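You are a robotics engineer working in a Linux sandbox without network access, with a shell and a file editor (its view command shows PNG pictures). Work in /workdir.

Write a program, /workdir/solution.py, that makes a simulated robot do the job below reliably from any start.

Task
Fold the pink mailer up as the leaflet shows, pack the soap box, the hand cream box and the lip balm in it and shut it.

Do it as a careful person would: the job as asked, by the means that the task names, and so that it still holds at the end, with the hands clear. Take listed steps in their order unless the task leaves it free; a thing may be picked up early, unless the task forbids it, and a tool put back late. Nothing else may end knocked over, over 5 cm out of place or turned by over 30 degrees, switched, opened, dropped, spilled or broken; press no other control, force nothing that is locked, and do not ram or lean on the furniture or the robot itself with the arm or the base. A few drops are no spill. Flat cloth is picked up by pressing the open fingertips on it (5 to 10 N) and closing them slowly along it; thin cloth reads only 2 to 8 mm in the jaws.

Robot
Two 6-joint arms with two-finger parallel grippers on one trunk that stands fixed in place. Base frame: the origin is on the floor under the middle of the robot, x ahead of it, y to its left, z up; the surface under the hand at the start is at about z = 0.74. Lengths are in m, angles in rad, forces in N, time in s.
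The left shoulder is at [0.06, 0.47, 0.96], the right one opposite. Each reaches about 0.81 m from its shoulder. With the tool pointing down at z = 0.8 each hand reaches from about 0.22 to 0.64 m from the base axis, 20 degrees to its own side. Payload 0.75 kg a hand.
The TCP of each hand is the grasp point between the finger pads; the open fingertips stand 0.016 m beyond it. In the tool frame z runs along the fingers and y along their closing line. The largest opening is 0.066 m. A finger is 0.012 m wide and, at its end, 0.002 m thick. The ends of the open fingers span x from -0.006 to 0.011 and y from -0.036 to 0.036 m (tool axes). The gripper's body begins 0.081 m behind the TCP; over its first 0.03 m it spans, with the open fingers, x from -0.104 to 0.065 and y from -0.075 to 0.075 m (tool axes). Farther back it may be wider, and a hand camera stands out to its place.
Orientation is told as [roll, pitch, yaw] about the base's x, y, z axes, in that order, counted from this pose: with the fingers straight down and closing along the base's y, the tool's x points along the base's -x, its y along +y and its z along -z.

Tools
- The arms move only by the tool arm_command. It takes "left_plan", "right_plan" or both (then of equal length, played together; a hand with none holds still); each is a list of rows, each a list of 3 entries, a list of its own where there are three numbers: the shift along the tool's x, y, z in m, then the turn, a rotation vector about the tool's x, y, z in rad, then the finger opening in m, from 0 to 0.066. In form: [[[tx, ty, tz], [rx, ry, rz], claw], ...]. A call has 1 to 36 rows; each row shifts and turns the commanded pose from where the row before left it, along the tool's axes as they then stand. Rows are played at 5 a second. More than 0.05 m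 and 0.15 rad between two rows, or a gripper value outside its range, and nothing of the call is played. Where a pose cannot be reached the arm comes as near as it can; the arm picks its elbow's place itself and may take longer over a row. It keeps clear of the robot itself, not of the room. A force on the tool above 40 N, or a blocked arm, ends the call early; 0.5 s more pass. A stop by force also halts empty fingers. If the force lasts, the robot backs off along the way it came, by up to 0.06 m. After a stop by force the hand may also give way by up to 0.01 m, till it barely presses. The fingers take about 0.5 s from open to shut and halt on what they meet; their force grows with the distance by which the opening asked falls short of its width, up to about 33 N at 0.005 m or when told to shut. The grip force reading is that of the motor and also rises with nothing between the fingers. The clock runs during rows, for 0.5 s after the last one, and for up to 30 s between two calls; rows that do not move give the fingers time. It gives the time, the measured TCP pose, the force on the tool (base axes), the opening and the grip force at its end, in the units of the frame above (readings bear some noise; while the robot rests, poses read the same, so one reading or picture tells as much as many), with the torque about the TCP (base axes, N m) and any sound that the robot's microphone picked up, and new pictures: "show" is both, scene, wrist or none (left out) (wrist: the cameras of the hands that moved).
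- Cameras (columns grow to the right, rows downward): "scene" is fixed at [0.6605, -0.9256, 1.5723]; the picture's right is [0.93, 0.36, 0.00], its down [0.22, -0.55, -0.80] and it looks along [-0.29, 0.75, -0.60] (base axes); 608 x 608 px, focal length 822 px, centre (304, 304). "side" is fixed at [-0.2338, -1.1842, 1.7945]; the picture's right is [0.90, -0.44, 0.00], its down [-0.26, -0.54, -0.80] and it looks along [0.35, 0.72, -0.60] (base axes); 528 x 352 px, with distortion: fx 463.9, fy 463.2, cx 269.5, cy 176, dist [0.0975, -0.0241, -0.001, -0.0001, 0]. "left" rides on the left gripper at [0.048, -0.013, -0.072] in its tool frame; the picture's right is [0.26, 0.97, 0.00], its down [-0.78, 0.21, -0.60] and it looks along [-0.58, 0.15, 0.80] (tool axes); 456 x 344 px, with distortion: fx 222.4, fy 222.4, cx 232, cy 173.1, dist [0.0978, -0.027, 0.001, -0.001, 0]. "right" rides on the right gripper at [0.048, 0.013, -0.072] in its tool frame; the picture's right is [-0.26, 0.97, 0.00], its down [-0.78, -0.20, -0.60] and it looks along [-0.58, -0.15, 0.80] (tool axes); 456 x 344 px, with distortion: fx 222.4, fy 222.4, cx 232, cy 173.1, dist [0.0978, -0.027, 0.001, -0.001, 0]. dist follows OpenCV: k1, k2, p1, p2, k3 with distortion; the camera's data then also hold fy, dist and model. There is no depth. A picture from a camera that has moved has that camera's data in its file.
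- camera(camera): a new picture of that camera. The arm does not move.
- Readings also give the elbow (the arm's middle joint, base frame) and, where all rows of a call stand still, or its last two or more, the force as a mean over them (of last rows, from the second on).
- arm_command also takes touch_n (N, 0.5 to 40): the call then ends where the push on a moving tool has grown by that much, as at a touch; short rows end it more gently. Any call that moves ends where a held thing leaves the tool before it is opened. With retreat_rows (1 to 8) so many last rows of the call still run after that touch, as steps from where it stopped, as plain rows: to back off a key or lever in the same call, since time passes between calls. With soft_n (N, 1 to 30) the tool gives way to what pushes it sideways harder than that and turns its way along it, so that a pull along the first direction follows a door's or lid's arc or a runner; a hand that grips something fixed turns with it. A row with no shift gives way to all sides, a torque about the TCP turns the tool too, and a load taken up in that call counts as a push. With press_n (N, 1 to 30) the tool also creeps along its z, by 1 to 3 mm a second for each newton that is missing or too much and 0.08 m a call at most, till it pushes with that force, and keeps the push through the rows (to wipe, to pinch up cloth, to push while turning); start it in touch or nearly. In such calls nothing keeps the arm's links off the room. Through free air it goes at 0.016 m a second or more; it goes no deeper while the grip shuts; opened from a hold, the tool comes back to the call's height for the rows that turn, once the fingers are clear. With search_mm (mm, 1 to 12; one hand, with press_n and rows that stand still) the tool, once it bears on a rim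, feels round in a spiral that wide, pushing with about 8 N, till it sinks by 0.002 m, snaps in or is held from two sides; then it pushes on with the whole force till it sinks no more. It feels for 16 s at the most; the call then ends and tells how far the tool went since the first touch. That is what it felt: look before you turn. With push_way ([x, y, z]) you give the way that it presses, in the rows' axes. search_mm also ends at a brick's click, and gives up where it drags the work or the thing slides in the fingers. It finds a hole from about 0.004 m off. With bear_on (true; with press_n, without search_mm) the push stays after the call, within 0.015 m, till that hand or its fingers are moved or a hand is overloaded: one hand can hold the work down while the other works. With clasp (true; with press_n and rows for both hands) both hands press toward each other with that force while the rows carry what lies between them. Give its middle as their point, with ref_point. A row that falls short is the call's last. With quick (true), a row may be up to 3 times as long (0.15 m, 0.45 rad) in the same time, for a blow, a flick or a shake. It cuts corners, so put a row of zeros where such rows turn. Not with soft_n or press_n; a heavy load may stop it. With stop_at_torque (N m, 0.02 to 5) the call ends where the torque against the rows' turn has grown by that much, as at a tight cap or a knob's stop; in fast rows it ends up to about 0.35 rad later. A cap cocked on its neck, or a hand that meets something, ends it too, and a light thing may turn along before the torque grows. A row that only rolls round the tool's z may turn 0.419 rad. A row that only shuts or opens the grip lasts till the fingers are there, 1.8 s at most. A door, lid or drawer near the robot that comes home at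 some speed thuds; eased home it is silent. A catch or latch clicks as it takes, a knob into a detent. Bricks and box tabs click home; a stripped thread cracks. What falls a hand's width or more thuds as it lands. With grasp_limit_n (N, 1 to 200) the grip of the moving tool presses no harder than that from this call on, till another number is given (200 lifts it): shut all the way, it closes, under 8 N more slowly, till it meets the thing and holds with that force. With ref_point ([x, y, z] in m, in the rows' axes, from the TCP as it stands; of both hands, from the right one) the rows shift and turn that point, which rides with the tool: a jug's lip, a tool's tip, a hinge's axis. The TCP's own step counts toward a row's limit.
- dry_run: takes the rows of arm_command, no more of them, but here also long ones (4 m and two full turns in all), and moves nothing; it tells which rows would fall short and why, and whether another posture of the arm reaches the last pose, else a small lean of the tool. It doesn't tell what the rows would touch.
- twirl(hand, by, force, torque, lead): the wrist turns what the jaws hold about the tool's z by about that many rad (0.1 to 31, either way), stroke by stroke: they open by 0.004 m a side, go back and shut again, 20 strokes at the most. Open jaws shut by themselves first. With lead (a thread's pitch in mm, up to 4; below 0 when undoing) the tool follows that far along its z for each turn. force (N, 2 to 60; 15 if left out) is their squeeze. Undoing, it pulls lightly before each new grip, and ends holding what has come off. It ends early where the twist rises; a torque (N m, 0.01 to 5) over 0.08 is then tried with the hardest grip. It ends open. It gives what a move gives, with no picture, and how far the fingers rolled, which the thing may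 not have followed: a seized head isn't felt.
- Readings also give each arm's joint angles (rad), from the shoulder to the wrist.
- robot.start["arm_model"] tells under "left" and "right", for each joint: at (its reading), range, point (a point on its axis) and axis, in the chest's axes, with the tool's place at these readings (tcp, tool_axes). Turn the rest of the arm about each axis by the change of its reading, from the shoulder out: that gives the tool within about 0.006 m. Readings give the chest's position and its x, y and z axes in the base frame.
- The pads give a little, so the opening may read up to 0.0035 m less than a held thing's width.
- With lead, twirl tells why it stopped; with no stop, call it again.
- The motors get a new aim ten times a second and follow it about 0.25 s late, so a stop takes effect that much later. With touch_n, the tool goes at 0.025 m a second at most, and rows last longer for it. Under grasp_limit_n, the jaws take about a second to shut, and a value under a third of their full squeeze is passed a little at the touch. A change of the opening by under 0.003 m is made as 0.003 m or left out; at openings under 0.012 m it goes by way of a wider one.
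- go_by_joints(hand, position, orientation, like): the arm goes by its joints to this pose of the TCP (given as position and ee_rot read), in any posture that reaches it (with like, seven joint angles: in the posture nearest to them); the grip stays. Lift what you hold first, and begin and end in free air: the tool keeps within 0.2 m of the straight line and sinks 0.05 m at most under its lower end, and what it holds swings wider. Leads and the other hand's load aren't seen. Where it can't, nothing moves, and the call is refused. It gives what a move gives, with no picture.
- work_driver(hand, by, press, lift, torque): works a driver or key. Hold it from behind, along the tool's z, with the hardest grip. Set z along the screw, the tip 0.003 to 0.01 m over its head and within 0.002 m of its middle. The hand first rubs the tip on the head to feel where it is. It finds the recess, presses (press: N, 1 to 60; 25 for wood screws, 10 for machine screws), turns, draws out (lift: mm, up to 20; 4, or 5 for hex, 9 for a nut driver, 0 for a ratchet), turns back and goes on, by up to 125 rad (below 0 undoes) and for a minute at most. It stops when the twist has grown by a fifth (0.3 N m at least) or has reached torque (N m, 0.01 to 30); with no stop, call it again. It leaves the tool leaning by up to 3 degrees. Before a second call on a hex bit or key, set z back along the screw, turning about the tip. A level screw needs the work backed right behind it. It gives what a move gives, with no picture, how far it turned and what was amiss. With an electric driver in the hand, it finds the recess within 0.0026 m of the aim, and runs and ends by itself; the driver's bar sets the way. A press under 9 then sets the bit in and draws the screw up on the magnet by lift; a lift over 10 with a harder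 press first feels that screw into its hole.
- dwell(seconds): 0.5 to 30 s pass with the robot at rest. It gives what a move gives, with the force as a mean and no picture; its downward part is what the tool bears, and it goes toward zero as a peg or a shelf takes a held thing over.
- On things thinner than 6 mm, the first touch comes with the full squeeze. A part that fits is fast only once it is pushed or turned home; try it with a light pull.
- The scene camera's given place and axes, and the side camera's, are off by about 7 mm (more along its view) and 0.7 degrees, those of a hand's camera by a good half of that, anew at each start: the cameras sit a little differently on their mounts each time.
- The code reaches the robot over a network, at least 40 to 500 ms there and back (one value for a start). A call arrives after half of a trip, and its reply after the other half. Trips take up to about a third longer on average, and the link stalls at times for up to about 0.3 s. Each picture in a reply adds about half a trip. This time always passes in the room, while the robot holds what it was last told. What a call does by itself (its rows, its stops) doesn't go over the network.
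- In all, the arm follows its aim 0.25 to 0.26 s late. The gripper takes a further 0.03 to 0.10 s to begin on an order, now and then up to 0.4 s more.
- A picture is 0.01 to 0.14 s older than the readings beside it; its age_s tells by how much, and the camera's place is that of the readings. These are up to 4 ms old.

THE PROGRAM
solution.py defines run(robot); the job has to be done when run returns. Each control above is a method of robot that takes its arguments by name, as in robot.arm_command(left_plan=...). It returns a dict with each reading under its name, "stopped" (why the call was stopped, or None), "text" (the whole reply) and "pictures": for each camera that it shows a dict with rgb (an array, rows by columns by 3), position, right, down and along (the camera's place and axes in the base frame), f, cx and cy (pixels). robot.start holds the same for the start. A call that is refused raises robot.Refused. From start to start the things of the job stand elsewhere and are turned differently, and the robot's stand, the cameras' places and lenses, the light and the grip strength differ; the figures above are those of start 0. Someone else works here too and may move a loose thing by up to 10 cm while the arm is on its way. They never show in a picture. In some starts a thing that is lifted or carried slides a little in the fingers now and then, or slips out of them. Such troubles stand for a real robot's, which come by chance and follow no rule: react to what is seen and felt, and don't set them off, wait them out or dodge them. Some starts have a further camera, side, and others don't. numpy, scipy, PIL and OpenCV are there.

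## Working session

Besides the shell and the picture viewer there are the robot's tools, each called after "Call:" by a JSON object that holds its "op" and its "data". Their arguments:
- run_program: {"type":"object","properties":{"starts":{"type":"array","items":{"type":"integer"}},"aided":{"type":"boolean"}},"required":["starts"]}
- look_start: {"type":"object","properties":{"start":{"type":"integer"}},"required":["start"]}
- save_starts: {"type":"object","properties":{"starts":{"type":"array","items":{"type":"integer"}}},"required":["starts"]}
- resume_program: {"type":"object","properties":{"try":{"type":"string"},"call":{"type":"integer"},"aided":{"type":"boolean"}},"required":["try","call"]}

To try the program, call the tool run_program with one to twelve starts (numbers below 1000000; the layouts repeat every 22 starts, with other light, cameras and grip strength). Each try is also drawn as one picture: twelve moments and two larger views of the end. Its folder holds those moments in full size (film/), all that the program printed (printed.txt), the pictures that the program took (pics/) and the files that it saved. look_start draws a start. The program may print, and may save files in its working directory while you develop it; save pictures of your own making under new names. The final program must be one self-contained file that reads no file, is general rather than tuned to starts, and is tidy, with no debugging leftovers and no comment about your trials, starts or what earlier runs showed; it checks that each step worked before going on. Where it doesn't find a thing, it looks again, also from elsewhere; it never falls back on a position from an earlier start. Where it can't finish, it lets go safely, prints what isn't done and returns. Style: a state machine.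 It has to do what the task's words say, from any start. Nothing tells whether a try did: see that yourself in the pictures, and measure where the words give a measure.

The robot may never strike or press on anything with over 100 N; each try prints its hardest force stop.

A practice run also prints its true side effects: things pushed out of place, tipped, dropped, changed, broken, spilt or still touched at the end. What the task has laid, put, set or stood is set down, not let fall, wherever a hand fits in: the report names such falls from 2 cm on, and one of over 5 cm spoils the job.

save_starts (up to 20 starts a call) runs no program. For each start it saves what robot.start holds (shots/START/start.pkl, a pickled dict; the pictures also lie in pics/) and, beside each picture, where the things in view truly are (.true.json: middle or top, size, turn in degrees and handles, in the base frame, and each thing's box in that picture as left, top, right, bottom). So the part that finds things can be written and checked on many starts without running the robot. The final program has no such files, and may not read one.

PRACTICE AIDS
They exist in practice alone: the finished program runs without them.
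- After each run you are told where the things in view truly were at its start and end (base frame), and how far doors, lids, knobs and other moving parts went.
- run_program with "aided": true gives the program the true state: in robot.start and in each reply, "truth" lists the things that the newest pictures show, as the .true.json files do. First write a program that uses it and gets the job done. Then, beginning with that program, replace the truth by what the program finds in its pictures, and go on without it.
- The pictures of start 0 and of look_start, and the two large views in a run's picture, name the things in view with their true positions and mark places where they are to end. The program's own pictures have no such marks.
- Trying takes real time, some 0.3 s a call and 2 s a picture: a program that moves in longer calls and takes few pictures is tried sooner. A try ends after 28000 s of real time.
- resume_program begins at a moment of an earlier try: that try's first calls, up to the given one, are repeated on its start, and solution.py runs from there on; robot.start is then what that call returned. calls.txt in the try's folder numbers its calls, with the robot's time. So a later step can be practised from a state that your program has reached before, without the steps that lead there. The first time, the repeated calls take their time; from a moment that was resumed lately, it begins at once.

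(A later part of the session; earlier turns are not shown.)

```bash
cd /workdir && cat src/c_vision.py
```

```text
# ---------------------------------------------------------------- pictures

class View:
    """A picture with its camera, and maps of its colours that do not depend on the light."""

    def __init__(self, picture):
        self.rgb = np.asarray(picture['rgb'])
        axes = np.array([picture['right'], picture['down'], picture['along']], float).T
        self.given = self.pose = np.array(picture['position'], float), Rotation.from_matrix(axes).as_matrix()
        self.focal = vec(picture['f'], picture.get('fy', picture['f']))
        self.centre = vec(picture['cx'], picture['cy'])
        self.dist = np.array(picture.get('dist', np.zeros(5)), float)
        smooth = cv2.GaussianBlur(self.rgb.astype(np.float32), (0, 0), 0.7)
        logs = np.log(smooth + 6)
        self.bright = smooth.max(axis=2) / np.percentile(smooth.max(axis=2), 90)
        magenta = logs[..., 0] + logs[..., 2] - 2 * logs[..., 1]
        warm = logs[..., 0] - logs[..., 2]
        grey = (self.bright > 0.55) & (np.abs(magenta) < 0.2) & (np.abs(warm) < 0.4)
        if grey.sum() > 500:
            magenta, warm = magenta - np.median(magenta[grey]), warm - np.median(warm[grey])
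        self.dark = (self.bright < 0.3) & ((magenta < 0.45) | (self.bright < 0.12))
        pink = (magenta > 0.2) & (magenta < 0.55) & (warm > 0.05) & (warm < 0.35)
        self.bare = (self.bright > 0.45) & (pink | (np.abs(magenta) < 0.12) & (np.abs(warm) < 0.15))
        self.coloured = (self.bright > 0.2) & ~pink & ((np.abs(magenta) > 0.25) | (warm > 0.25))
        self.tints = {name: np.clip(tint, 0, 1) for name, tint in (
            ('mailer', magenta / 0.38), ('soap box', -magenta / 0.36),
            ('hand cream box', (warm - np.abs(magenta) / 2) / 0.55), ('lip balm', (magenta + 3 * np.minimum(warm, 0)) / 0.45))}

    def project(self, points, pose=None):
        position, axes = pose or self.pose
        q = (points - position) @ axes
        depth = np.maximum(q[..., 2], 1e-3)
        x, y = q[..., 0] / depth, q[..., 1] / depth
        k1, k2, p1, p2, k3 = self.dist
        r2 = np.minimum(x * x + y * y, 2.5)
        gain = 1 + r2 * (k1 + r2 * (k2 + r2 * k3))
        lens = np.stack([x * gain + (2 * p1 * x * y + p2 * (r2 + 2 * x * x)) * (r2 < 2.5),
                         y * gain + (2 * p2 * x * y + p1 * (r2 + 2 * y * y)) * (r2 < 2.5)], -1)
        return np.clip(lens * self.focal + self.centre, -2e4, 2e4)

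    def inside(self, pixels, margin=0):
        rows, cols = self.dark.shape
        return ((pixels[..., 0] >= margin) & (pixels[..., 0] <= cols - 1 - margin)
                & (pixels[..., 1] >= margin) & (pixels[..., 1] <= rows - 1 - margin))

    def normals(self, points, ways, pose):
        """Pixels of points on lines, and the lines' normals in the picture."""
        pixels = self.project(points, pose)
        along = self.project(points + 0.001 * ways, pose) - pixels
        return pixels, along[:, ::-1] * [1, -1] / (np.linalg.norm(along, axis=1, keepdims=True) + 1e-9)

    def silhouette(self, plates, pose=None, scale=1):
        position, axes = pose or self.pose
        mask = np.zeros(np.multiply(self.dark.shape, scale), np.uint8)
        for plate, R, t in plates:
            sides = np.roll(plate.outline, -1, axis=0) - plate.outline
            dense = (plate.outline[:, None] + sides[:, None] * np.linspace(0, 1, 8, endpoint=False)[:, None])
            for layer in np.linspace(-1, 1, 3 + round(plate.half[2] / 0.0006) // 4 * 4):
                points = (dense.reshape(-1, 3) + layer * plate.half) @ R.T + t
                points = points[(points - position) @ axes[:, 2] > 0.01]
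                if len(points) > 2:
                    pixels = (self.project(points, pose) + 0.5) * scale - 0.5
                    cv2.fillPoly(mask, [np.round(pixels * 8).astype(np.int32)], 1, shift=3)
        return mask


def sample(image, pixels):
    grid = np.asarray(pixels, np.float32)
    flat = grid.reshape(-1, grid.shape[-2], 2)
    values = cv2.remap(np.asarray(image, np.float32), flat, None, cv2.INTER_LINEAR, borderMode=cv2.BORDER_REPLICATE)
    return values.reshape(grid.shape[:-1])


def nudged(pose, change):
    return pose[0] + change[:3], turn(change[3:6]) @ pose[1]


def find_steps(view, tint, blind, pixels, normals, reach):
    """Along each normal, the nearest place where the tint falls away. Gives which were found, and their pixels."""
    steps = np.arange(-reach - 4, reach + 4.1)
    line = pixels[:, None] + steps[:, None] * normals[:, None]
    values, hidden = sample(tint, line), (sample(blind, line) > 0.5) | ~view.inside(line)

    def mean(profile, shifts):
        return sum(profile[:, 4 + k:len(steps) - 4 + k] for k in shifts) / len(shifts)

    drop = mean(values, (-3, -2, -1)) - mean(values, (1, 2, 3))
    usable = (mean(hidden * 1.0, (-4, -3, 3, 4)) == 0) & (drop > 0.45)
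    score = np.where(usable, drop - 0.3 * np.abs(steps[4:-4]) / max(reach, 6), -1)
    best, rows = score.argmax(1), np.arange(len(pixels))
    window = values[rows[:, None], best[:, None] + np.arange(1, 8)]
    high, low = window[:, :2].mean(1), window[:, -2:].mean(1)
    share = np.clip((window - low[:, None]) / np.maximum(high - low, 0.2)[:, None], 0, 1)
    return score[rows, best] > 0, pixels + (steps[best + 4] + share.sum(1) - 3.5)[:, None] * normals


def robust_step(residuals, p, sigmas, reach):
    """One Gauss-Newton step on residuals in pixels, with Gaussian priors about zero.

    Gives the new parameters, their covariance and the number of residuals that agree with them.
    """
    r = residuals(p)
    jacobian = np.stack([(residuals(p + step * 0.01) - r) / 0.01 for step in np.diag(sigmas)], 1)
    move = np.zeros(len(p))
    for scale in (reach / 2, reach / 3, reach / 4, reach / 5):
        weights = 0.3 / (1 + ((r + jacobian @ move) / max(scale, 0.8)) ** 2) ** 2 / max(scale, 1)
        normal = jacobian.T @ (jacobian * weights[:, None]) + np.eye(len(p))
        move = -np.linalg.solve(normal, jacobian.T @ (weights * r) + p / sigmas)
    agree = int((np.abs(r + jacobian @ move) < 1.5).sum())
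    return p + move * sigmas, np.linalg.inv(normal) * np.outer(sigmas, sigmas), agree


def match_outline(view, thing, pose, reach):
    """Pairs the silhouette of a thing with the picture's edges.

    Gives the indices of the rim points, their outward normals, the pixels found and the number of points in sight.
    """
    plates, points = thing.plates(), rim_points(thing)
    pixels, normals = view.normals(points, np.vstack([plate.ways @ R.T for plate, R, _ in plates]), pose)
    across = pixels[:, None] + vec(-3, -1, 1, 3)[:, None] * normals[:, None]
    cover = sample(view.silhouette(plates, pose, 2), (across + 0.5) * 2 - 0.5) > 0.5
    outward = cover[:, :2].all(1) & ~cover[:, 2:].any(1)
    inward = cover[:, 2:].all(1) & ~cover[:, :2].any(1)
    normals[inward] *= -1
    index = np.flatnonzero((outward | inward) & view.inside(pixels, 4) & ((points - pose[0]) @ pose[1][:, 2] > 0.02))
    if len(index) == 0:
        return index, normals[index], pixels[index], 0
    found, edges = find_steps(view, view.tints[thing.name], view.dark, pixels[index], normals[index], reach)
    in_sight = int((sample(view.dark, across[index]) < 0.5).all(1).sum())
    return index[found], normals[index][found], edges[found], in_sight


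class Fit(NamedTuple):
    values: np.ndarray
    covariance: np.ndarray
    agree: int      # points of the silhouette that lie on an edge
    share: float    # their share of those in sight


def refine(views, state_of, sigmas, reaches=(24, 16, 10, 6, 4, 3)):
    """Fits parameters so that a thing's silhouette meets the pictures'.

    state_of(parameters) gives the thing and one camera pose for each view.
    """
    sigmas = np.asarray(sigmas, float)
    fit = Fit(np.zeros(len(sigmas)), np.diag(sigmas ** 2), 0, 0.0)
    for reach in reaches:
        thing, poses = state_of(fit.values)
        matches = [match_outline(view, thing, pose, reach) for view, pose in zip(views, poses)]

        def residuals(p):
            model, cameras = state_of(p)
            points = rim_points(model)
            return np.concatenate([((view.project(points[index], pose) - edges) * normals).sum(1)
                                   for view, pose, (index, normals, edges, _) in zip(views, cameras, matches)])

        if sum(len(match[0]) for match in matches) >= 8:
            values, covariance, agree = robust_step(residuals, fit.values, sigmas, reach)
            fit = Fit(values, covariance, agree, agree / max(sum(match[3] for match in matches), 1))
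    return fit


def overlap(views, thing):
    """How well a thing's silhouette covers its colour in the views, and nothing else."""
    return sum(((2 * view.tints[thing.name] - 1) * ~view.dark)[view.silhouette(thing.plates()) > 0].sum() for view in views)


def fit_mount(views):
    """How a hand camera sits off its given pose (tool frame), from the outline of the fingertips; None if unseen."""
    lines = (((18.6, 8.8, -20), (11.5, -1.4, 11), 14), ((7, 0, 16), (1.2, 0, 16), 6), ((-1.3, 0, 13), (-6.9, 0, -20), 14))
    ways = np.vstack([[-s * unit(np.subtract(b, a) * vec(1, s, 1))] * n for s in (1, -1) for a, b, n in lines])
    finger = np.vstack([np.linspace(a, b, n) for a, b, n in lines]) / 1000

    def outline(view, p):
        play = p[6:].reshape(-1, 2)[views.index(view)]
        points = [(finger + vec(0, view.gap / 2 + shift, 0)) * (1, s, 1) for s, shift in zip((1, -1), play)]
        return view.normals(np.vstack(points), ways, nudged(view.in_tool, p))

    sigmas = np.r_[0.003, 0.003, 0.004, 0.007, 0.007, 0.007, [0.0007] * 2 * len(views)]
    values, agree = np.zeros(len(sigmas)), 0
    for reach in (24, 18, 12, 8, 5, 3):
        lines_seen = [outline(view, values) for view in views]
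        steps = [find_steps(view, np.clip((0.6 - view.bright) / 0.45, 0, 1), view.bright < 0, *line, reach)
                 for view, line in zip(views, lines_seen)]

        def residuals(p):
            return np.concatenate([((outline(view, p)[0] - edges) * normals).sum(1)[found]
                                   for view, (_, normals), (found, edges) in zip(views, lines_seen, steps)])

        values, _, agree = robust_step(residuals, values, sigmas, reach)
    log('   mount', round(agree / len(ways) / len(views), 2), values[:6] * [1e3, 1e3, 1e3, 57, 57, 57], values[6:] * 1e3)
    return values[:6] if agree > 0.4 * len(ways) * len(views) else None


def search_table(views, lying, yaws, cell, hidden=()):
    """Likely places of a flat thing, the best first: where its top covers its colour in the views, with none around.

    lying(x, y, yaw) makes the thing.
    """
    plate, _, centre = lying(0, 0, 0).plates()[0]
    x, y = np.meshgrid(np.arange(0.0, 0.8, cell), np.arange(-0.6, 0.6, cell), indexing='ij')
    grid = np.stack([x, y, np.full_like(x, centre[2] + plate.half[2])], -1)
    votes, voters = np.zeros_like(x), np.zeros_like(x)
    for view in views:
        pixels = view.project(grid)
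        blind = view.dark | cv2.dilate(view.silhouette(hidden), np.ones((5, 5))).astype(bool)
        in_sight = view.inside(pixels) * (1 - sample(blind, pixels))
        votes += (2 * sample(view.tints[lying(0, 0, 0).name], pixels) - 1) * in_sight
        voters += in_sight
    reach = int(np.linalg.norm(rim_points(lying(0, 0, 0))[:, :2], axis=1).max() / cell) + 7
    evidence = np.pad(votes / np.maximum(voters, 1), reach).astype(np.float32)
    best, best_yaw = np.full_like(x, -1), np.zeros_like(x)
    for yaw in yaws:
        shape = np.zeros((2 * reach + 1, 2 * reach + 1), np.uint8)
        for plate, R, t in lying(0, 0, yaw).plates():
            cv2.fillPoly(shape, [np.round((plate.outline @ R.T + t)[:, 1::-1] / cell + reach).astype(np.int32)], 1)
        around = cv2.dilate(shape, np.ones((13, 13))) - shape
        inner = cv2.matchTemplate(evidence, (shape / shape.sum()).astype(np.float32), cv2.TM_CCORR)
        outer = cv2.matchTemplate(np.maximum(evidence, 0), (around / around.sum()).astype(np.float32), cv2.TM_CCORR)
        best_yaw[inner - outer > best] = yaw
        best = np.maximum(best, inner - outer)
    best[np.hypot(x - SHOULDER[0], np.abs(y) - SHOULDER[1]) > 0.73] = -1
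    while best.max() > 0.3:
        peak = np.unravel_index(best.argmax(), best.shape)
        log('   peak', round(best[peak], 2))
        yield lying(x[peak], y[peak], best_yaw[peak])
        best[np.hypot(x - x[peak], y - y[peak]) < 0.05] = -1


def search_blank(views):
    return next(search_table(views, Mailer, range(-180, 180, 3), 0.005), None)


def search_item(views, name, mailer):
    """Where the item lies on the table, or None."""
    disc = Item.lying(name, 0, 0, 0).round
    for guess in islice(search_table(views, partial(Item.lying, name), [0] if disc else range(0, 180, 6), 0.0025,
                                     mailer.plates() if disc else ()), 4):
        fits = [fit_item(view, guess, [0.006, 0.006, 0.001, 0.01, 0.01, 0.1]) for view in views if view.arm]
        if sum(fit is not None for fit in fits) >= 2:
            return guess
    return None


def fit_item(view, item, sigmas):
    """Moves and turns an item (by about sigmas, in m and rad along its axes) till it meets the picture; None if it does not."""
    def state_of(p):
        return item._replace(centre=item.centre + item.axes @ p[:3], axes=item.axes @ turn(p[3:] * (1, 1, not item.round))), [view.pose]

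    fit = refine([view], state_of, sigmas, (20, 14, 10, 6, 4, 3))
    log('   fit', f'{fit.share:.2f}/{fit.agree}', fit.values * [1e3, 1e3, 1e3, 57, 57, 57])
    return state_of(fit.values)[0] if fit.share > 0.55 and fit.agree > 15 else None


def find_clutter(views, items):
    """Points in the other things that stand on the table: columns under places that look coloured from all sides."""
    x, y, z = np.meshgrid(np.arange(0.2, 0.62, 0.007), np.arange(-0.6, 0.6, 0.007), TABLE + np.arange(0.025, 0.16, 0.008), indexing='ij')
    grid = np.stack([x, y, z], -1).reshape(len(x), -1, 3)
    free, witnesses = np.zeros(grid.shape[:2], bool), np.zeros(grid.shape[:2])
    for view in views:
        pixels = view.project(grid)
        known = cv2.dilate(view.silhouette([item.plates()[0] for item in items]), np.ones((7, 7))) > 0
        free |= view.inside(pixels) & (sample(cv2.erode(np.uint8(view.bare | known), np.ones((5, 5))), pixels) > 0.5)
        witnesses += view.inside(pixels) & (sample(view.coloured & ~known, pixels) > 0.5)
    filled = (~free & (witnesses >= np.clip(witnesses.max() - 2, 2, 3))).reshape(x.shape)
    return grid.reshape(*x.shape, 3)[np.logical_or.accumulate(filled[..., ::-1], axis=2)[..., ::-1]]
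```

```bash
cd /workdir && cat t13.py harness.py solution.py src/z_dev.py
```

```text
import pickle,json,glob,numpy as np,time,lib,harness
from lib import *
lib.log=lambda *a:print(a[1],end=' ') if a[0] in('   fit','   peak') else print(*a) if a[0]=='   mount' else None
ims=[]
for k in (2,3,7,8,10,20):
    L={}
    for f in glob.glob(f'shots/{k}/**/*.true.json',recursive=True):
        T=json.load(open(f)); L.update({t['name']:t for t in (T if isinstance(T,list) else T.get('things',T))})
    V,W=pickle.load(open(f'runs/060_start{k}/scan.pkl','rb')); j=pickle.load(open(f'runs/060_start{k}/ck_scan.pkl','rb')); m=L['pink mailer']
    for v in V+W: v.arm=v.arm and getattr(j,v.arm.hand)
    for a in j.left,j.right: a.offsets=np.zeros(6)
    j.eyes.room=dict.fromkeys(j.eyes.room)
    b=j.mailer=j.eyes.calibrate(V,search_blank(V))
    for v in W: v.pose=j.eyes.hand_camera(v,v.arm.offsets) if v.arm else j.eyes.room[v.name] or v.given
    m=L['pink mailer']
    print('%d: M %.0f %.0f %.0f'%(k,(b.x-m['centre'][0])*1e3,(b.y-m['centre'][1])*1e3,b.yaw-m['yaw']-90))
    for n in SHAPES:
        it=search_item(W,n,b)
        if it: j.items[n]=it
        print(it and (it.centre[:2]-L[n]['centre'][:2])*1e3)
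    j.clutter=find_clutter(W,j.items.values())
    pickle.dump((j,W),open(f'v/job{k}.pkl','wb'))
    im=np.full((330,600,3),255,np.uint8); P=lambda p:(int((.6-p[1])*500),int((.75-p[0])*500))
    for p in face_points(b): cv2.circle(im,P(p),1,(200,150,255),-1)
    for p in j.clutter[np.argsort(j.clutter[:,2])]: cv2.circle(im,P(p),2,(0,int(255-(p[2]-TABLE)*1600),int((p[2]-TABLE)*1600)),-1)
    for it in j.items.values():
        for p in rim_points(it): cv2.circle(im,P(p),1,(255,0,0),-1)
    ims.append(im)
cv2.imwrite('v/a.png',np.vstack([np.hstack(ims[:3]),np.hstack(ims[3:])]))
"""dev only: counts calls, logs, checkpoints, truth"""
import sys,os,pickle,copy,time,numpy as np,cv2,glob
np.set_printoptions(precision=1,suppress=True,linewidth=220)
def log(*a):
    with open('log.txt','a') as f: print(*a,file=f)
class Spy:
    def __init__(s,robot,n=0): s.r=robot; s.n=n; s.start=robot.start; s.Refused=robot.Refused; s.last=robot.start; s.truth={}; s.all={}
    def __getstate__(s): return {'n':s.n}
    def __getattr__(s,k):
        if k.startswith('__') or k=='r': raise AttributeError(k)
        f=getattr(s.r,k)
        def g(**kw):
            r=f(**kw); s.n+=1; s.last=r
            if r.get('stopped'): log(f'  #{s.n} STOP',r['stopped'][:90],r.get('left_wrist_force'),r.get('right_wrist_force'))
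            for l in r['text'].split('\n'):
                if any(w in l for w in ('short','sound','click','heard')): log(f'  #{s.n} !',l[:200])
            if r.get('pictures'): s.truth={t['name']:t for t in r.get('truth') or []}
            if k!='camera': s.all={}
            if r.get('pictures'): s.all.update(s.truth)
            return r
        return g
def save(job,tag):
    pickle.dump(job,open(f'ck_{tag}.pkl','wb')); log(f'== checkpoint {tag} call {job.robot.n} t={job.hands.reply["time_s"]}')
def load(robot,run,tag):
    job=pickle.load(open(glob.glob(f'/workdir/runs/{run}*/ck_{tag}.pkl')[0],'rb')); job.robot.__init__(robot,job.robot.n); return job
def short(n): return n.replace('pink mailer ','').replace('left ','L.').replace('right ','R.').replace(' wall','').replace('wall ','')
def truth(job,cams=('scene',)):
    T={}
    for c in cams: job.robot.camera(camera=c); T.update(job.robot.truth)
    m=T.get('pink mailer')
    log(f'  #{job.robot.n} T:',m and (m['centre'],round(m['yaw']+90),m['tilt']),', '.join(f"{short(n)} {t['now']:.0f}" for n,t in T.items() if abs(t.get('now',0))>0.9))
    return T
def st(job,tag,*arms):
    for a in arms:
        w=a.where(a.aim.finger); log(f'#{job.robot.n} {tag}',a.hand[0],'tip',job.mailer.local(w.point),'lag',a.lag()@job.mailer.axes*1000,'F',a.force,'gap %.1f'%(a.gap*1000))

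NAMES={'front':'front wall','back':'back wall','lid':'lid','tuck':'tuck flap'}
for h in('left','right'):
    for a,b in(('front ear','front ear'),('back ear','back ear'),('outer','outer wall'),('top','wall top'),('inner','inner wall'),('wing','lid wing')): NAMES[f'{h} {a}']=f'{h} {b}'
def seen(job,fit,views):
    import lib
    T=job.robot.all; m=job.mailer; t=T.get('pink mailer'); s=''
    if t: s='err %.0f %.0f %.0f|'%((m.x-t['centre'][0])*1000,(m.y-t['centre'][1])*1000,m.yaw-t['yaw']-90)
    for n,v in m.folds.items():
        t=T.get('pink mailer '+NAMES.get(n,'?'))
        if abs(v)>3 or t and abs(t['now'])>3: s+=f" {short(n)} {v:.0f}/"+(f"{t['now']:.0f}" if t else '?')
    log(f'  #{job.robot.n} SEEN %.3f %.3f %.0f share %.2f n %d'%(m.x,m.y,m.yaw,fit.share,fit.agree),s)
    ims=[]
    for v in views:
        im=np.ascontiguousarray(v.rgb[:,:,::-1]); k=2 if v.arm else 1.5; im=cv2.resize(im,None,fx=k,fy=k)
        for plate,R,t in m.plates():
            o=plate.outline; d=(o[:,None]+(np.roll(o,-1,0)-o)[:,None]*np.linspace(0,1,6)[:,None]).reshape(-1,3)
            cv2.polylines(im,[np.round(((v.project(d@R.T+t)+.5)*k-.5)*8).astype(np.int32)],True,(0,255,0),1,cv2.LINE_AA,3)
        cv2.imwrite(f'seen_{job.robot.n:03d}_{v.name}.jpg',im)
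    pickle.dump((views,m,dict(T)),open(f'views_{job.robot.n:03d}.pkl','wb'))
def wall(j,tag,arm):
    j.robot.camera(camera=arm.hand); t=dict(j.robot.truth); j.robot.camera(camera='scene'); t.update(j.robot.truth); h=arm.hand
    a=[t.get('pink mailer '+n,{}).get('now',np.nan) for n in(h+' outer wall',h+' wall top',h+' inner wall','front wall','back wall')]
    log(j.robot.n,tag,np.array(a),'roll %.1f'%(a[1]+a[2]),'gap %.1f'%(arm.gap*1e3),'grip',j.hands.reply[h+'_grasp_force'],'F',arm.force,'tip',j.mailer.local(arm.where(arm.aim.finger).point))
import sys; sys.path.insert(0,'/workdir')
from lib import *
from harness import *
def run(robot):
    j=Job(Spy(robot)); V=j.survey(); W=j.scan()
    pickle.dump((V,W),open('scan.pkl','wb')); save(j,'scan')
from harness import st, truth, save, log, seen, wall as wlog
```

```bash
cd /workdir && cat src/d_arm.py src/e_eyes.py
```

```text
# ---------------------------------------------------------------- the arms

OPEN = 0.066
JOINTS = [0, 1, 3, 4, 5, 6]
STIFFNESS = vec(90, 230, 250, 45, 85, 15)
# Boxes in the tool's frame (mm): rail, camera, bracket and wrist; then a finger's sections (x range, thickness, z range).
BODY = [(-32, 25, 0, 75, -95, -66), (25, 65, 0, 35, -110, -60), (-104, -32, 0, 22, -130, -92), (-35, 35, 0, 35, -230, -95)]
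FINGER = [(-7, 12, 7, 2, 16), (-14, 15, 12, -12, 2), (-21, 19, 18, -27, -12), (-28, 22, 24, -66, -27)]


def tool_axes(toward_wrist, closing):
    """The tool's axes, from the direction of the wrist as seen from the fingertips and the rough closing line."""
    z = -unit(toward_wrist)
    x = unit(np.cross(closing, z))
    return np.column_stack([x, np.cross(z, x), z])


class Aim(NamedTuple):
    """A true pose of a hand, told by a fingertip: that on the tool's +y or -y side, or (0) the point between them.

    push is the force (N, base axes) that the fingertip is to exert there.
    """
    point: np.ndarray
    axes: np.ndarray
    gap: float
    finger: int = 0
    push: np.ndarray = vec(0, 0, 0)

    @property
    def tcp(self):
        return self.point - self.axes @ vec(0.004, self.finger * self.gap / 2, 0.016)

    def told_by(self, finger):
        return self._replace(point=self.point + self.axes[:, 1] * (finger - self.finger) * self.gap / 2, finger=finger)

    def shifted(self, shift):
        return self._replace(point=self.point + shift)

    def toward(self, other, share):
        start = self.told_by(other.finger)
        return Aim(start.point + (other.point - start.point) * share,
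                   turn(rotvec_of(other.axes @ start.axes.T) * share) @ start.axes,
                   start.gap + (other.gap - start.gap) * share, other.finger,
                   start.push + (other.push - start.push) * share)

    def clearance(self, points):
        """How far (m) the gripper with its cameras and the wrist stand from the nearest of the points."""
        fingers = [(x0, x1, self.gap * 500, self.gap * 500 + thick, z0, z1) for x0, x1, thick, z0, z1 in FINGER]
        boxes = np.array(BODY + fingers).reshape(-1, 3, 2) / 1000
        near = (points[np.linalg.norm(points - self.tcp, axis=1) < 0.28] - self.tcp) @ self.axes
        near[:, 1] = np.abs(near[:, 1])
        beyond = np.maximum(boxes[:, None, :, 0] - near, near - boxes[:, None, :, 1])
        return np.linalg.norm(np.maximum(beyond, 0), axis=2).min(initial=0.1)


class Arm:
    """One arm: its kinematics, the errors of its readings, and the lead that makes up for its joints' friction."""

    def __init__(self, hand, start):
        self.hand, self.side = hand, SIDE[hand]
        model = start['arm_model'][hand]
        chest, frame = np.array(start['chest position']), np.array(start['chest axes'])
        self.rest = np.array(model['at'])[JOINTS]
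        self.limits = np.array(model['range'])[JOINTS].T
        self.pivots = chest + np.array(model['point'])[JOINTS] @ frame
        self.hinges = np.array([unit(axis) for axis in np.array(model['axis'])[JOINTS] @ frame])
        self.rest_tcp = chest + np.array(model['tcp']) @ frame
        self.rest_axes = Rotation.from_matrix((np.array(model['tool_axes']) @ frame).T).as_matrix()
        self.offsets, self.calibrated, self.mount = np.zeros(6), np.zeros(6), np.zeros(6)
        self.band, self.sag = np.radians([0.3, 0.6, 0.5, 0.35, 0.3, 0.4]), np.zeros(6)
        self.note(start)
        self.halt(self.gap)

    def note(self, reply):
        self.joints = np.array(reply[f'{self.hand}_joint angles'])[JOINTS]
        self.gap = float(np.clip(reply[f'{self.hand}_finger_gap'], 0, OPEN))
        self.force = np.array(reply[f'{self.hand}_wrist_force'])

    def halt(self, gap):
        """Takes the pose that is read for the one that was commanded."""
        self.sent, self.wanted = self.joints.copy(), self.joints.copy()
        self.drift, self.trim, self.load = np.zeros(6), np.zeros(6), np.zeros(6)
        self.aim = self.where()._replace(gap=gap)

    def set_offsets(self, offsets):
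        """Takes new errors for the joints' readings; the hand stays where it is."""
        self.offsets = offsets
        self.aim = self.pose_at(self.wanted, self.aim.gap).told_by(self.aim.finger)._replace(push=self.aim.push)

    def forward(self, joints):
        """The TCP's place and axes, and their Jacobian."""
        R, t, hinges, pivots = np.eye(3), np.zeros(3), [], []
        for hinge, pivot, angle in zip(self.hinges, self.pivots, joints - self.rest):
            hinges.append(R @ hinge)
            pivots.append(R @ pivot + t)
            step = turn(hinges[-1] * angle)
            R, t = step @ R, step @ (t - pivots[-1]) + pivots[-1]
        tcp = R @ self.rest_tcp + t
        return tcp, R @ self.rest_axes, np.hstack([np.cross(hinges, tcp - np.array(pivots)), hinges]).T

    def inverse(self, aim, joints):
        """The readings, near the given ones, at which the hand truly stands at the aim, or as near as it comes."""
        low, high = self.limits + vec(0.05, -0.05)[:, None]
        low[2] = 0.3
        for _ in range(12):
            tcp, axes, jacobian = self.forward(joints + self.offsets)
            scale = vec(1, 1, 1, 0.1, 0.1, 0.1)
            miss, jacobian = np.r_[aim.tcp - tcp, rotvec_of(aim.axes @ axes.T)] * scale, jacobian * scale[:, None]
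            if np.linalg.norm(miss) < 1e-4:
                break
            step = np.linalg.solve(jacobian.T @ jacobian + 2e-5 * np.eye(6), jacobian.T @ miss)
            if joints[2] + step[2] < low[2]:
                jacobian[:, 2] = 0
                step = np.linalg.solve(jacobian.T @ jacobian + 2e-4 * np.eye(6), jacobian.T @ miss)
            joints = np.clip(joints + step, low, high)
        return joints

    def pose_at(self, joints, gap):
        tcp, axes, _ = self.forward(joints + self.offsets)
        return Aim(tcp + axes @ vec(0.004, 0, 0.016), axes, gap)

    def miss(self, aim, joints):
        """How far (m) the hand stands from the aim at these readings; a turn counts as its arc at 0.1 m."""
        pose = self.pose_at(joints, aim.gap)
        return np.linalg.norm(pose.tcp - aim.tcp) + 0.1 * np.linalg.norm(rotvec_of(pose.axes @ aim.axes.T))

    def posture(self, aim):
        """The readings that reach the aim with the wrist bent the usual way."""
        found = []
        for roll in 0, -2, 2:
            joints = np.r_[self.rest[:5], roll]
            start = self.pose_at(joints, aim.gap)
            for share in np.linspace(0.2, 1, 5):
                joints = self.inverse(start.toward(aim, share), joints)
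            if joints[4] < 0:
                joints[3:] = joints[3] - np.copysign(np.pi, joints[3]), -joints[4], joints[5] - np.copysign(np.pi, joints[5])
                joints = self.inverse(aim, joints)
            found.append(joints)
            if self.miss(aim, joints) < 0.001:
                break
        return min(found, key=lambda joints: self.miss(aim, joints))

    def reaches(self, aim):
        """Whether the hand gets to the aim with play to spare in its joints."""
        joints = self.posture(aim)
        return self.miss(aim, joints) < 0.001 and joints[2] > 0.5 and joints[4] > 0.25 and abs(joints[5]) < 2.9

    def route(self, aims):
        """Fills in aims between the given ones where the hand has to turn far, so that its wrist can follow."""
        last, joints, out = self.aim, self.wanted, []
        for aim in aims:
            goal = self.posture(aim)
            count = int(np.abs(goal - joints)[3:].max() / 0.4) + 1
            for share in np.linspace(0, 1, count + 1)[1:-1]:
                out.append(last.told_by(0).toward(aim.told_by(0), share)._replace(
                    axes=self.forward(joints + (goal - joints) * share + self.offsets)[1]))
            out.append(aim)
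            last, joints = aim, goal
        return out

    def where(self, finger=0):
        """Where the hand truly is."""
        return self.pose_at(self.joints, self.gap).told_by(finger)

    def lag(self):
        """From the hand to its aim."""
        return self.aim.tcp - self.where().tcp

    def command(self, aim):
        """Carries the command on to the aim; gives the joint angles and the opening to ask for."""
        joints = self.inverse(aim, self.wanted)
        load = self.forward(joints)[2].T @ np.r_[aim.push, np.cross(aim.point - aim.tcp, aim.push)] / STIFFNESS
        self.drift = np.clip(self.drift + (joints + load - self.wanted - self.load) / np.radians(0.15), -1, 1)
        self.trim *= np.exp(-np.abs(joints - self.wanted) / 0.05)
        self.aim, self.wanted, self.load = aim, joints, load
        return joints + load + self.sag + self.band * self.drift + self.trim, float(np.clip(aim.gap, 0, OPEN))

    def row(self, joints):
        """The shift and the turn from the last command to these joint angles."""
        before, axes, _ = self.forward(self.sent)
        after, new_axes, _ = self.forward(joints)
        return (after - before) @ axes, rotvec_of(axes.T @ new_axes)

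    def learn_friction(self):
        """After a move through free air: how far the joints trail."""
        miss = np.clip(self.wanted + self.trim - self.joints, -0.01, 0.01) * (np.abs(self.drift) > 0.99)
        self.sag += 0.1 * miss
        self.band = np.clip(self.band + 0.15 * miss * self.drift, 0.002, 0.03)

    def correct(self):
        """Sets the next row to take up what is left between the hand and its aim."""
        miss = self.wanted - self.joints
        way = np.where(np.abs(miss) > np.radians(0.06), np.sign(miss), 0)
        self.trim += np.where(way * self.drift > 0.99, miss, 0)
        self.drift = np.where(way != 0, way, self.drift)


class Blocked(Exception):
    """A hand was stopped on its way."""


class Hands:
    """Moves the two arms along straight lines between aims."""

    def __init__(self, robot):
        self.robot = robot
        self.left, self.right = Arm('left', robot.start), Arm('right', robot.start)
        self.reply = robot.start
        self.clicks = 0

    def other(self, arm):
        return self.right if arm is self.left else self.left

    def note(self, reply):
        self.reply = reply
        self.clicks += reply['text'].count('click')
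        self.left.note(reply)
        self.right.note(reply)

    @staticmethod
    def add_rows(rows, commands):
        """Adds the row, or as many as its length needs, that takes each arm to its command."""
        steps = [arm.row(joints) for arm, (joints, _) in commands.items()]
        count = 1 + int(max(max(np.linalg.norm(shift) / 0.045, np.linalg.norm(turned) / 0.135) for shift, turned in steps))
        for arm, (joints, gap) in commands.items():
            for between in np.linspace(arm.sent, joints, count + 1)[1:]:
                shift, turned = arm.row(between)
                rows[arm].append([shift.tolist(), turned.tolist(), gap])
                arm.sent = between

    def play(self, paths, step=0.03, rest=0, holding=False, **options):
        """Takes each arm through its aims, side by side, by at most step (m) a row; rest rows stand still.

        Unless a hand is holding something, card that slips out from between its fingers does not end the move.
        """
        stages = [dict(zip(paths, aims)) for aims in zip(*paths.values())]
        rows, beginnings = {arm: [] for arm in paths}, []
        for stage in stages:
            beginnings.append(len(next(iter(rows.values()))))
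            starts = {arm: arm.aim.told_by(aim.finger) for arm, aim in stage.items()}
            count = int(np.ceil(max(max(np.linalg.norm(aim.point - starts[arm].point) / step,
                                        np.linalg.norm(aim.tcp - starts[arm].tcp) / 0.033,
                                        np.linalg.norm(aim.push - starts[arm].push) / 6,
                                        np.linalg.norm(rotvec_of(aim.axes.T @ starts[arm].axes)) / 0.1, 1)
                                    for arm, aim in stage.items()) - 1e-6))
            for i in range(1, count + 1):
                self.add_rows(rows, {arm: arm.command(starts[arm].toward(aim, i / count)) for arm, aim in stage.items()})
        for arm, plan in rows.items():
            plan += [[[0, 0, 0], [0, 0, 0], plan[-1][2]]] * rest
        length = len(next(iter(rows.values())))
        for first in range(0, length, 36):
            plans = {f'{arm.hand}_plan': plan[first:first + 36] for arm, plan in rows.items()}
            now = {name: value for name, value in options.items() if name != 'show' or first + 36 >= length}
            self.note(self.robot.arm_command(**plans, **now))
            trouble = self.reply['stopped'] or 'out of reach' in self.reply['text'] and 'a hand cannot get there'
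            if trouble:
                idle = {arm: [arm.aim] * len(stages) for arm in (self.left, self.right) if arm not in paths}
                for arm in self.left, self.right:
                    arm.halt(arm.aim.gap if arm in idle else arm.gap if arm.gap > 0.004 else 0)
                if holding or 'left the tool' not in trouble:
                    raise Blocked(trouble)
                row = re.search(r'row (\d+)', trouble)
                stage = np.searchsorted(beginnings, first + (int(row[1]) if row else 36)) - 1
                return self.play({arm: aims[stage:] for arm, aims in (paths | idle).items()}, step, rest, **options)

    def go(self, arm, *aims, **options):
        self.play({arm: aims}, **options)

    def travel(self, arm, *aims, **options):
        """A move that ends in free air."""
        self.go(arm, *arm.route(aims), **options)
        arm.learn_friction()

    def travel_both(self, aims):
        routes = {arm: arm.route([aim]) for arm, aim in aims.items()}
        length = max(map(len, routes.values()))
        self.play({arm: route + route[-1:] * (length - len(route)) for arm, route in routes.items()})

    def settle(self, arm, tolerance=0.0012):
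        """Brings a hand in free air to within the tolerance of its aim."""
        for _ in range(4):
            if np.linalg.norm(arm.lag()) < tolerance:
                break
            arm.correct()
            self.go(arm, arm.aim)

    def wait(self, seconds):
        self.note(self.robot.dwell(seconds=seconds))
# ---------------------------------------------------------------- looking

PLAY = np.radians([0.15, 0.2, 0.2, 0.7, 0.5, 0.5])


class Eyes:
    """Takes pictures and keeps the cameras' true poses."""

    def __init__(self, robot, hands):
        self.robot, self.hands = robot, hands
        self.room = {name: None for name in ('scene', 'side') if name in robot.start['pictures']}
        self.in_tool = {}
        for arm in hands.left, hands.right:
            tcp, axes, _ = arm.forward(arm.joints)
            position, camera = View(robot.start['pictures'][arm.hand]).given
            self.in_tool[arm] = (position - tcp) @ axes, axes.T @ camera

    def from_room(self):
        views = []
        for name, pose in self.room.items():
            views.append(View(self.robot.camera(camera=name)['pictures'][name]))
            views[-1].name, views[-1].arm, views[-1].pose = name, None, pose or views[-1].given
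        return views

    def from_hand(self, arm):
        reply = self.robot.camera(camera=arm.hand)
        view = View(reply['pictures'][arm.hand])
        tcp, axes, _ = arm.forward(arm.joints)
        view.name, view.arm, view.joints, view.gap = arm.hand, arm, arm.joints, arm.gap
        view.in_tool = (view.given[0] - tcp) @ axes, axes.T @ view.given[1]
        view.pose = self.hand_camera(view, arm.offsets)
        return view

    @staticmethod
    def hand_camera(view, offsets):
        tcp, axes, _ = view.arm.forward(view.joints + offsets)
        position, turned = nudged(view.in_tool, view.arm.mount)
        return tcp + axes @ position, axes @ turned

    def calibrate(self, views, blank):
        """Measures the errors of arms and cameras against the flat blank. Gives the blank's place, or None."""
        arms = self.hands.left, self.hands.right
        for arm in arms:
            mount = fit_mount([view for view in views if view.arm is arm])
            if mount is None:
                return None
            arm.mount = mount
        measured = []
        for view in views:
            rough = self.hand_camera(view, view.arm.offsets) if view.arm else view.given
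            sigmas = [0.012] * 3 + [0.05 if view.arm else 0.015] * 3
            reaches = (40, 30, 24, 16, 10, 6, 4, 3) if view.arm else (20, 14, 10, 6, 4, 3)
            fit = refine([view], lambda p: (blank, [nudged(rough, p)]), sigmas, reaches)
            if fit.share > 0.6 and fit.agree > 60:
                if view.arm:
                    tcp, _, jacobian = view.arm.forward(view.joints)
                    jacobian[:3] += np.cross(jacobian[3:].T, rough[0] - tcp).T
                    spread = (jacobian * PLAY ** 2) @ jacobian.T + np.diag([0.0007] * 3 + [0.002] * 3) ** 2
                else:
                    spread = np.diag([0.008] * 3 + [0.012] * 3) ** 2
                whiten = np.linalg.inv(np.linalg.cholesky(fit.covariance + spread))
                measured.append((view, nudged(rough, fit.values), whiten))
        if any(sum(view.arm is arm for view, _, _ in measured) < 3 for arm in arms):
            return None

        def carried(pose, change):
            return blank.origin + vec(*change[:2], 0) + rz(change[2]) @ (pose[0] - blank.origin), rz(change[2]) @ pose[1]

        def residuals(x):
            offsets = dict(zip(arms, (x[3:9], x[9:15])))
            out = [x[3:] / np.radians(2)]
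            for view, pose, whiten in measured:
                model = self.hand_camera(view, offsets[view.arm]) if view.arm else view.given
                seen = carried(pose, x)
                out.append(whiten @ np.r_[model[0] - seen[0], rotvec_of(model[1] @ seen[1].T)])
            for arm in arms:
                joints = np.mean([view.joints for view in views if view.arm is arm], axis=0)
                out.append(arm.forward(joints)[2][:3] @ offsets[arm] / 0.006)
            return np.concatenate(out)

        x = least_squares(residuals, np.zeros(15), loss='soft_l1', f_scale=2, x_scale='jac').x
        for arm, offsets in zip(arms, (x[3:9], x[9:15])):
            arm.calibrated = offsets
            arm.set_offsets(offsets)
        self.room.update({view.name: carried(pose, x) for view, pose, _ in measured if not view.arm})
        return blank.moved(*x[:3])

    def track(self, views, mailer, slack=0.01, folds=None):
        """Fits the mailer's place (known within slack, m) and the named folds (each known within a range of degrees)."""
        folds = folds or {}
        first = 3 + len(folds)
        for name, (low, high) in folds.items():
            if high - low > 30:
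                mailer = max((mailer.folded({name: angle}) for angle in np.arange(low, high + 1, 6.0)),
                             key=lambda guess: overlap(views, guess))

        def state_of(p):
            changes = p[first:].reshape(-1, 6)
            poses = [self.hand_camera(view, view.arm.calibrated + change) if view.arm else nudged(view.pose, change)
                     for view, change in zip(views, changes)]
            return mailer.moved(*p[:3]).folded({name: mailer.folds[name] + d for name, d in zip(folds, p[3:])}), poses

        sigmas = [slack, slack, slack * 400] + [min(10, (high - low) / 2) for low, high in folds.values()]
        for view in views:
            sigmas += list(PLAY) if view.arm else [0.001] * 6 if self.room[view.name] else [0.008] * 6
        fit = refine(views, state_of, sigmas, (30, 22, 16, 10, 6, 4, 3))
        found, poses = state_of(fit.values)
        for view, pose, change in zip(views, poses, fit.values[first:].reshape(-1, 6)):
            view.pose = pose
            if view.arm and fit.share > 0.6:
                view.arm.set_offsets(view.arm.calibrated + change)
        return found, fit
```

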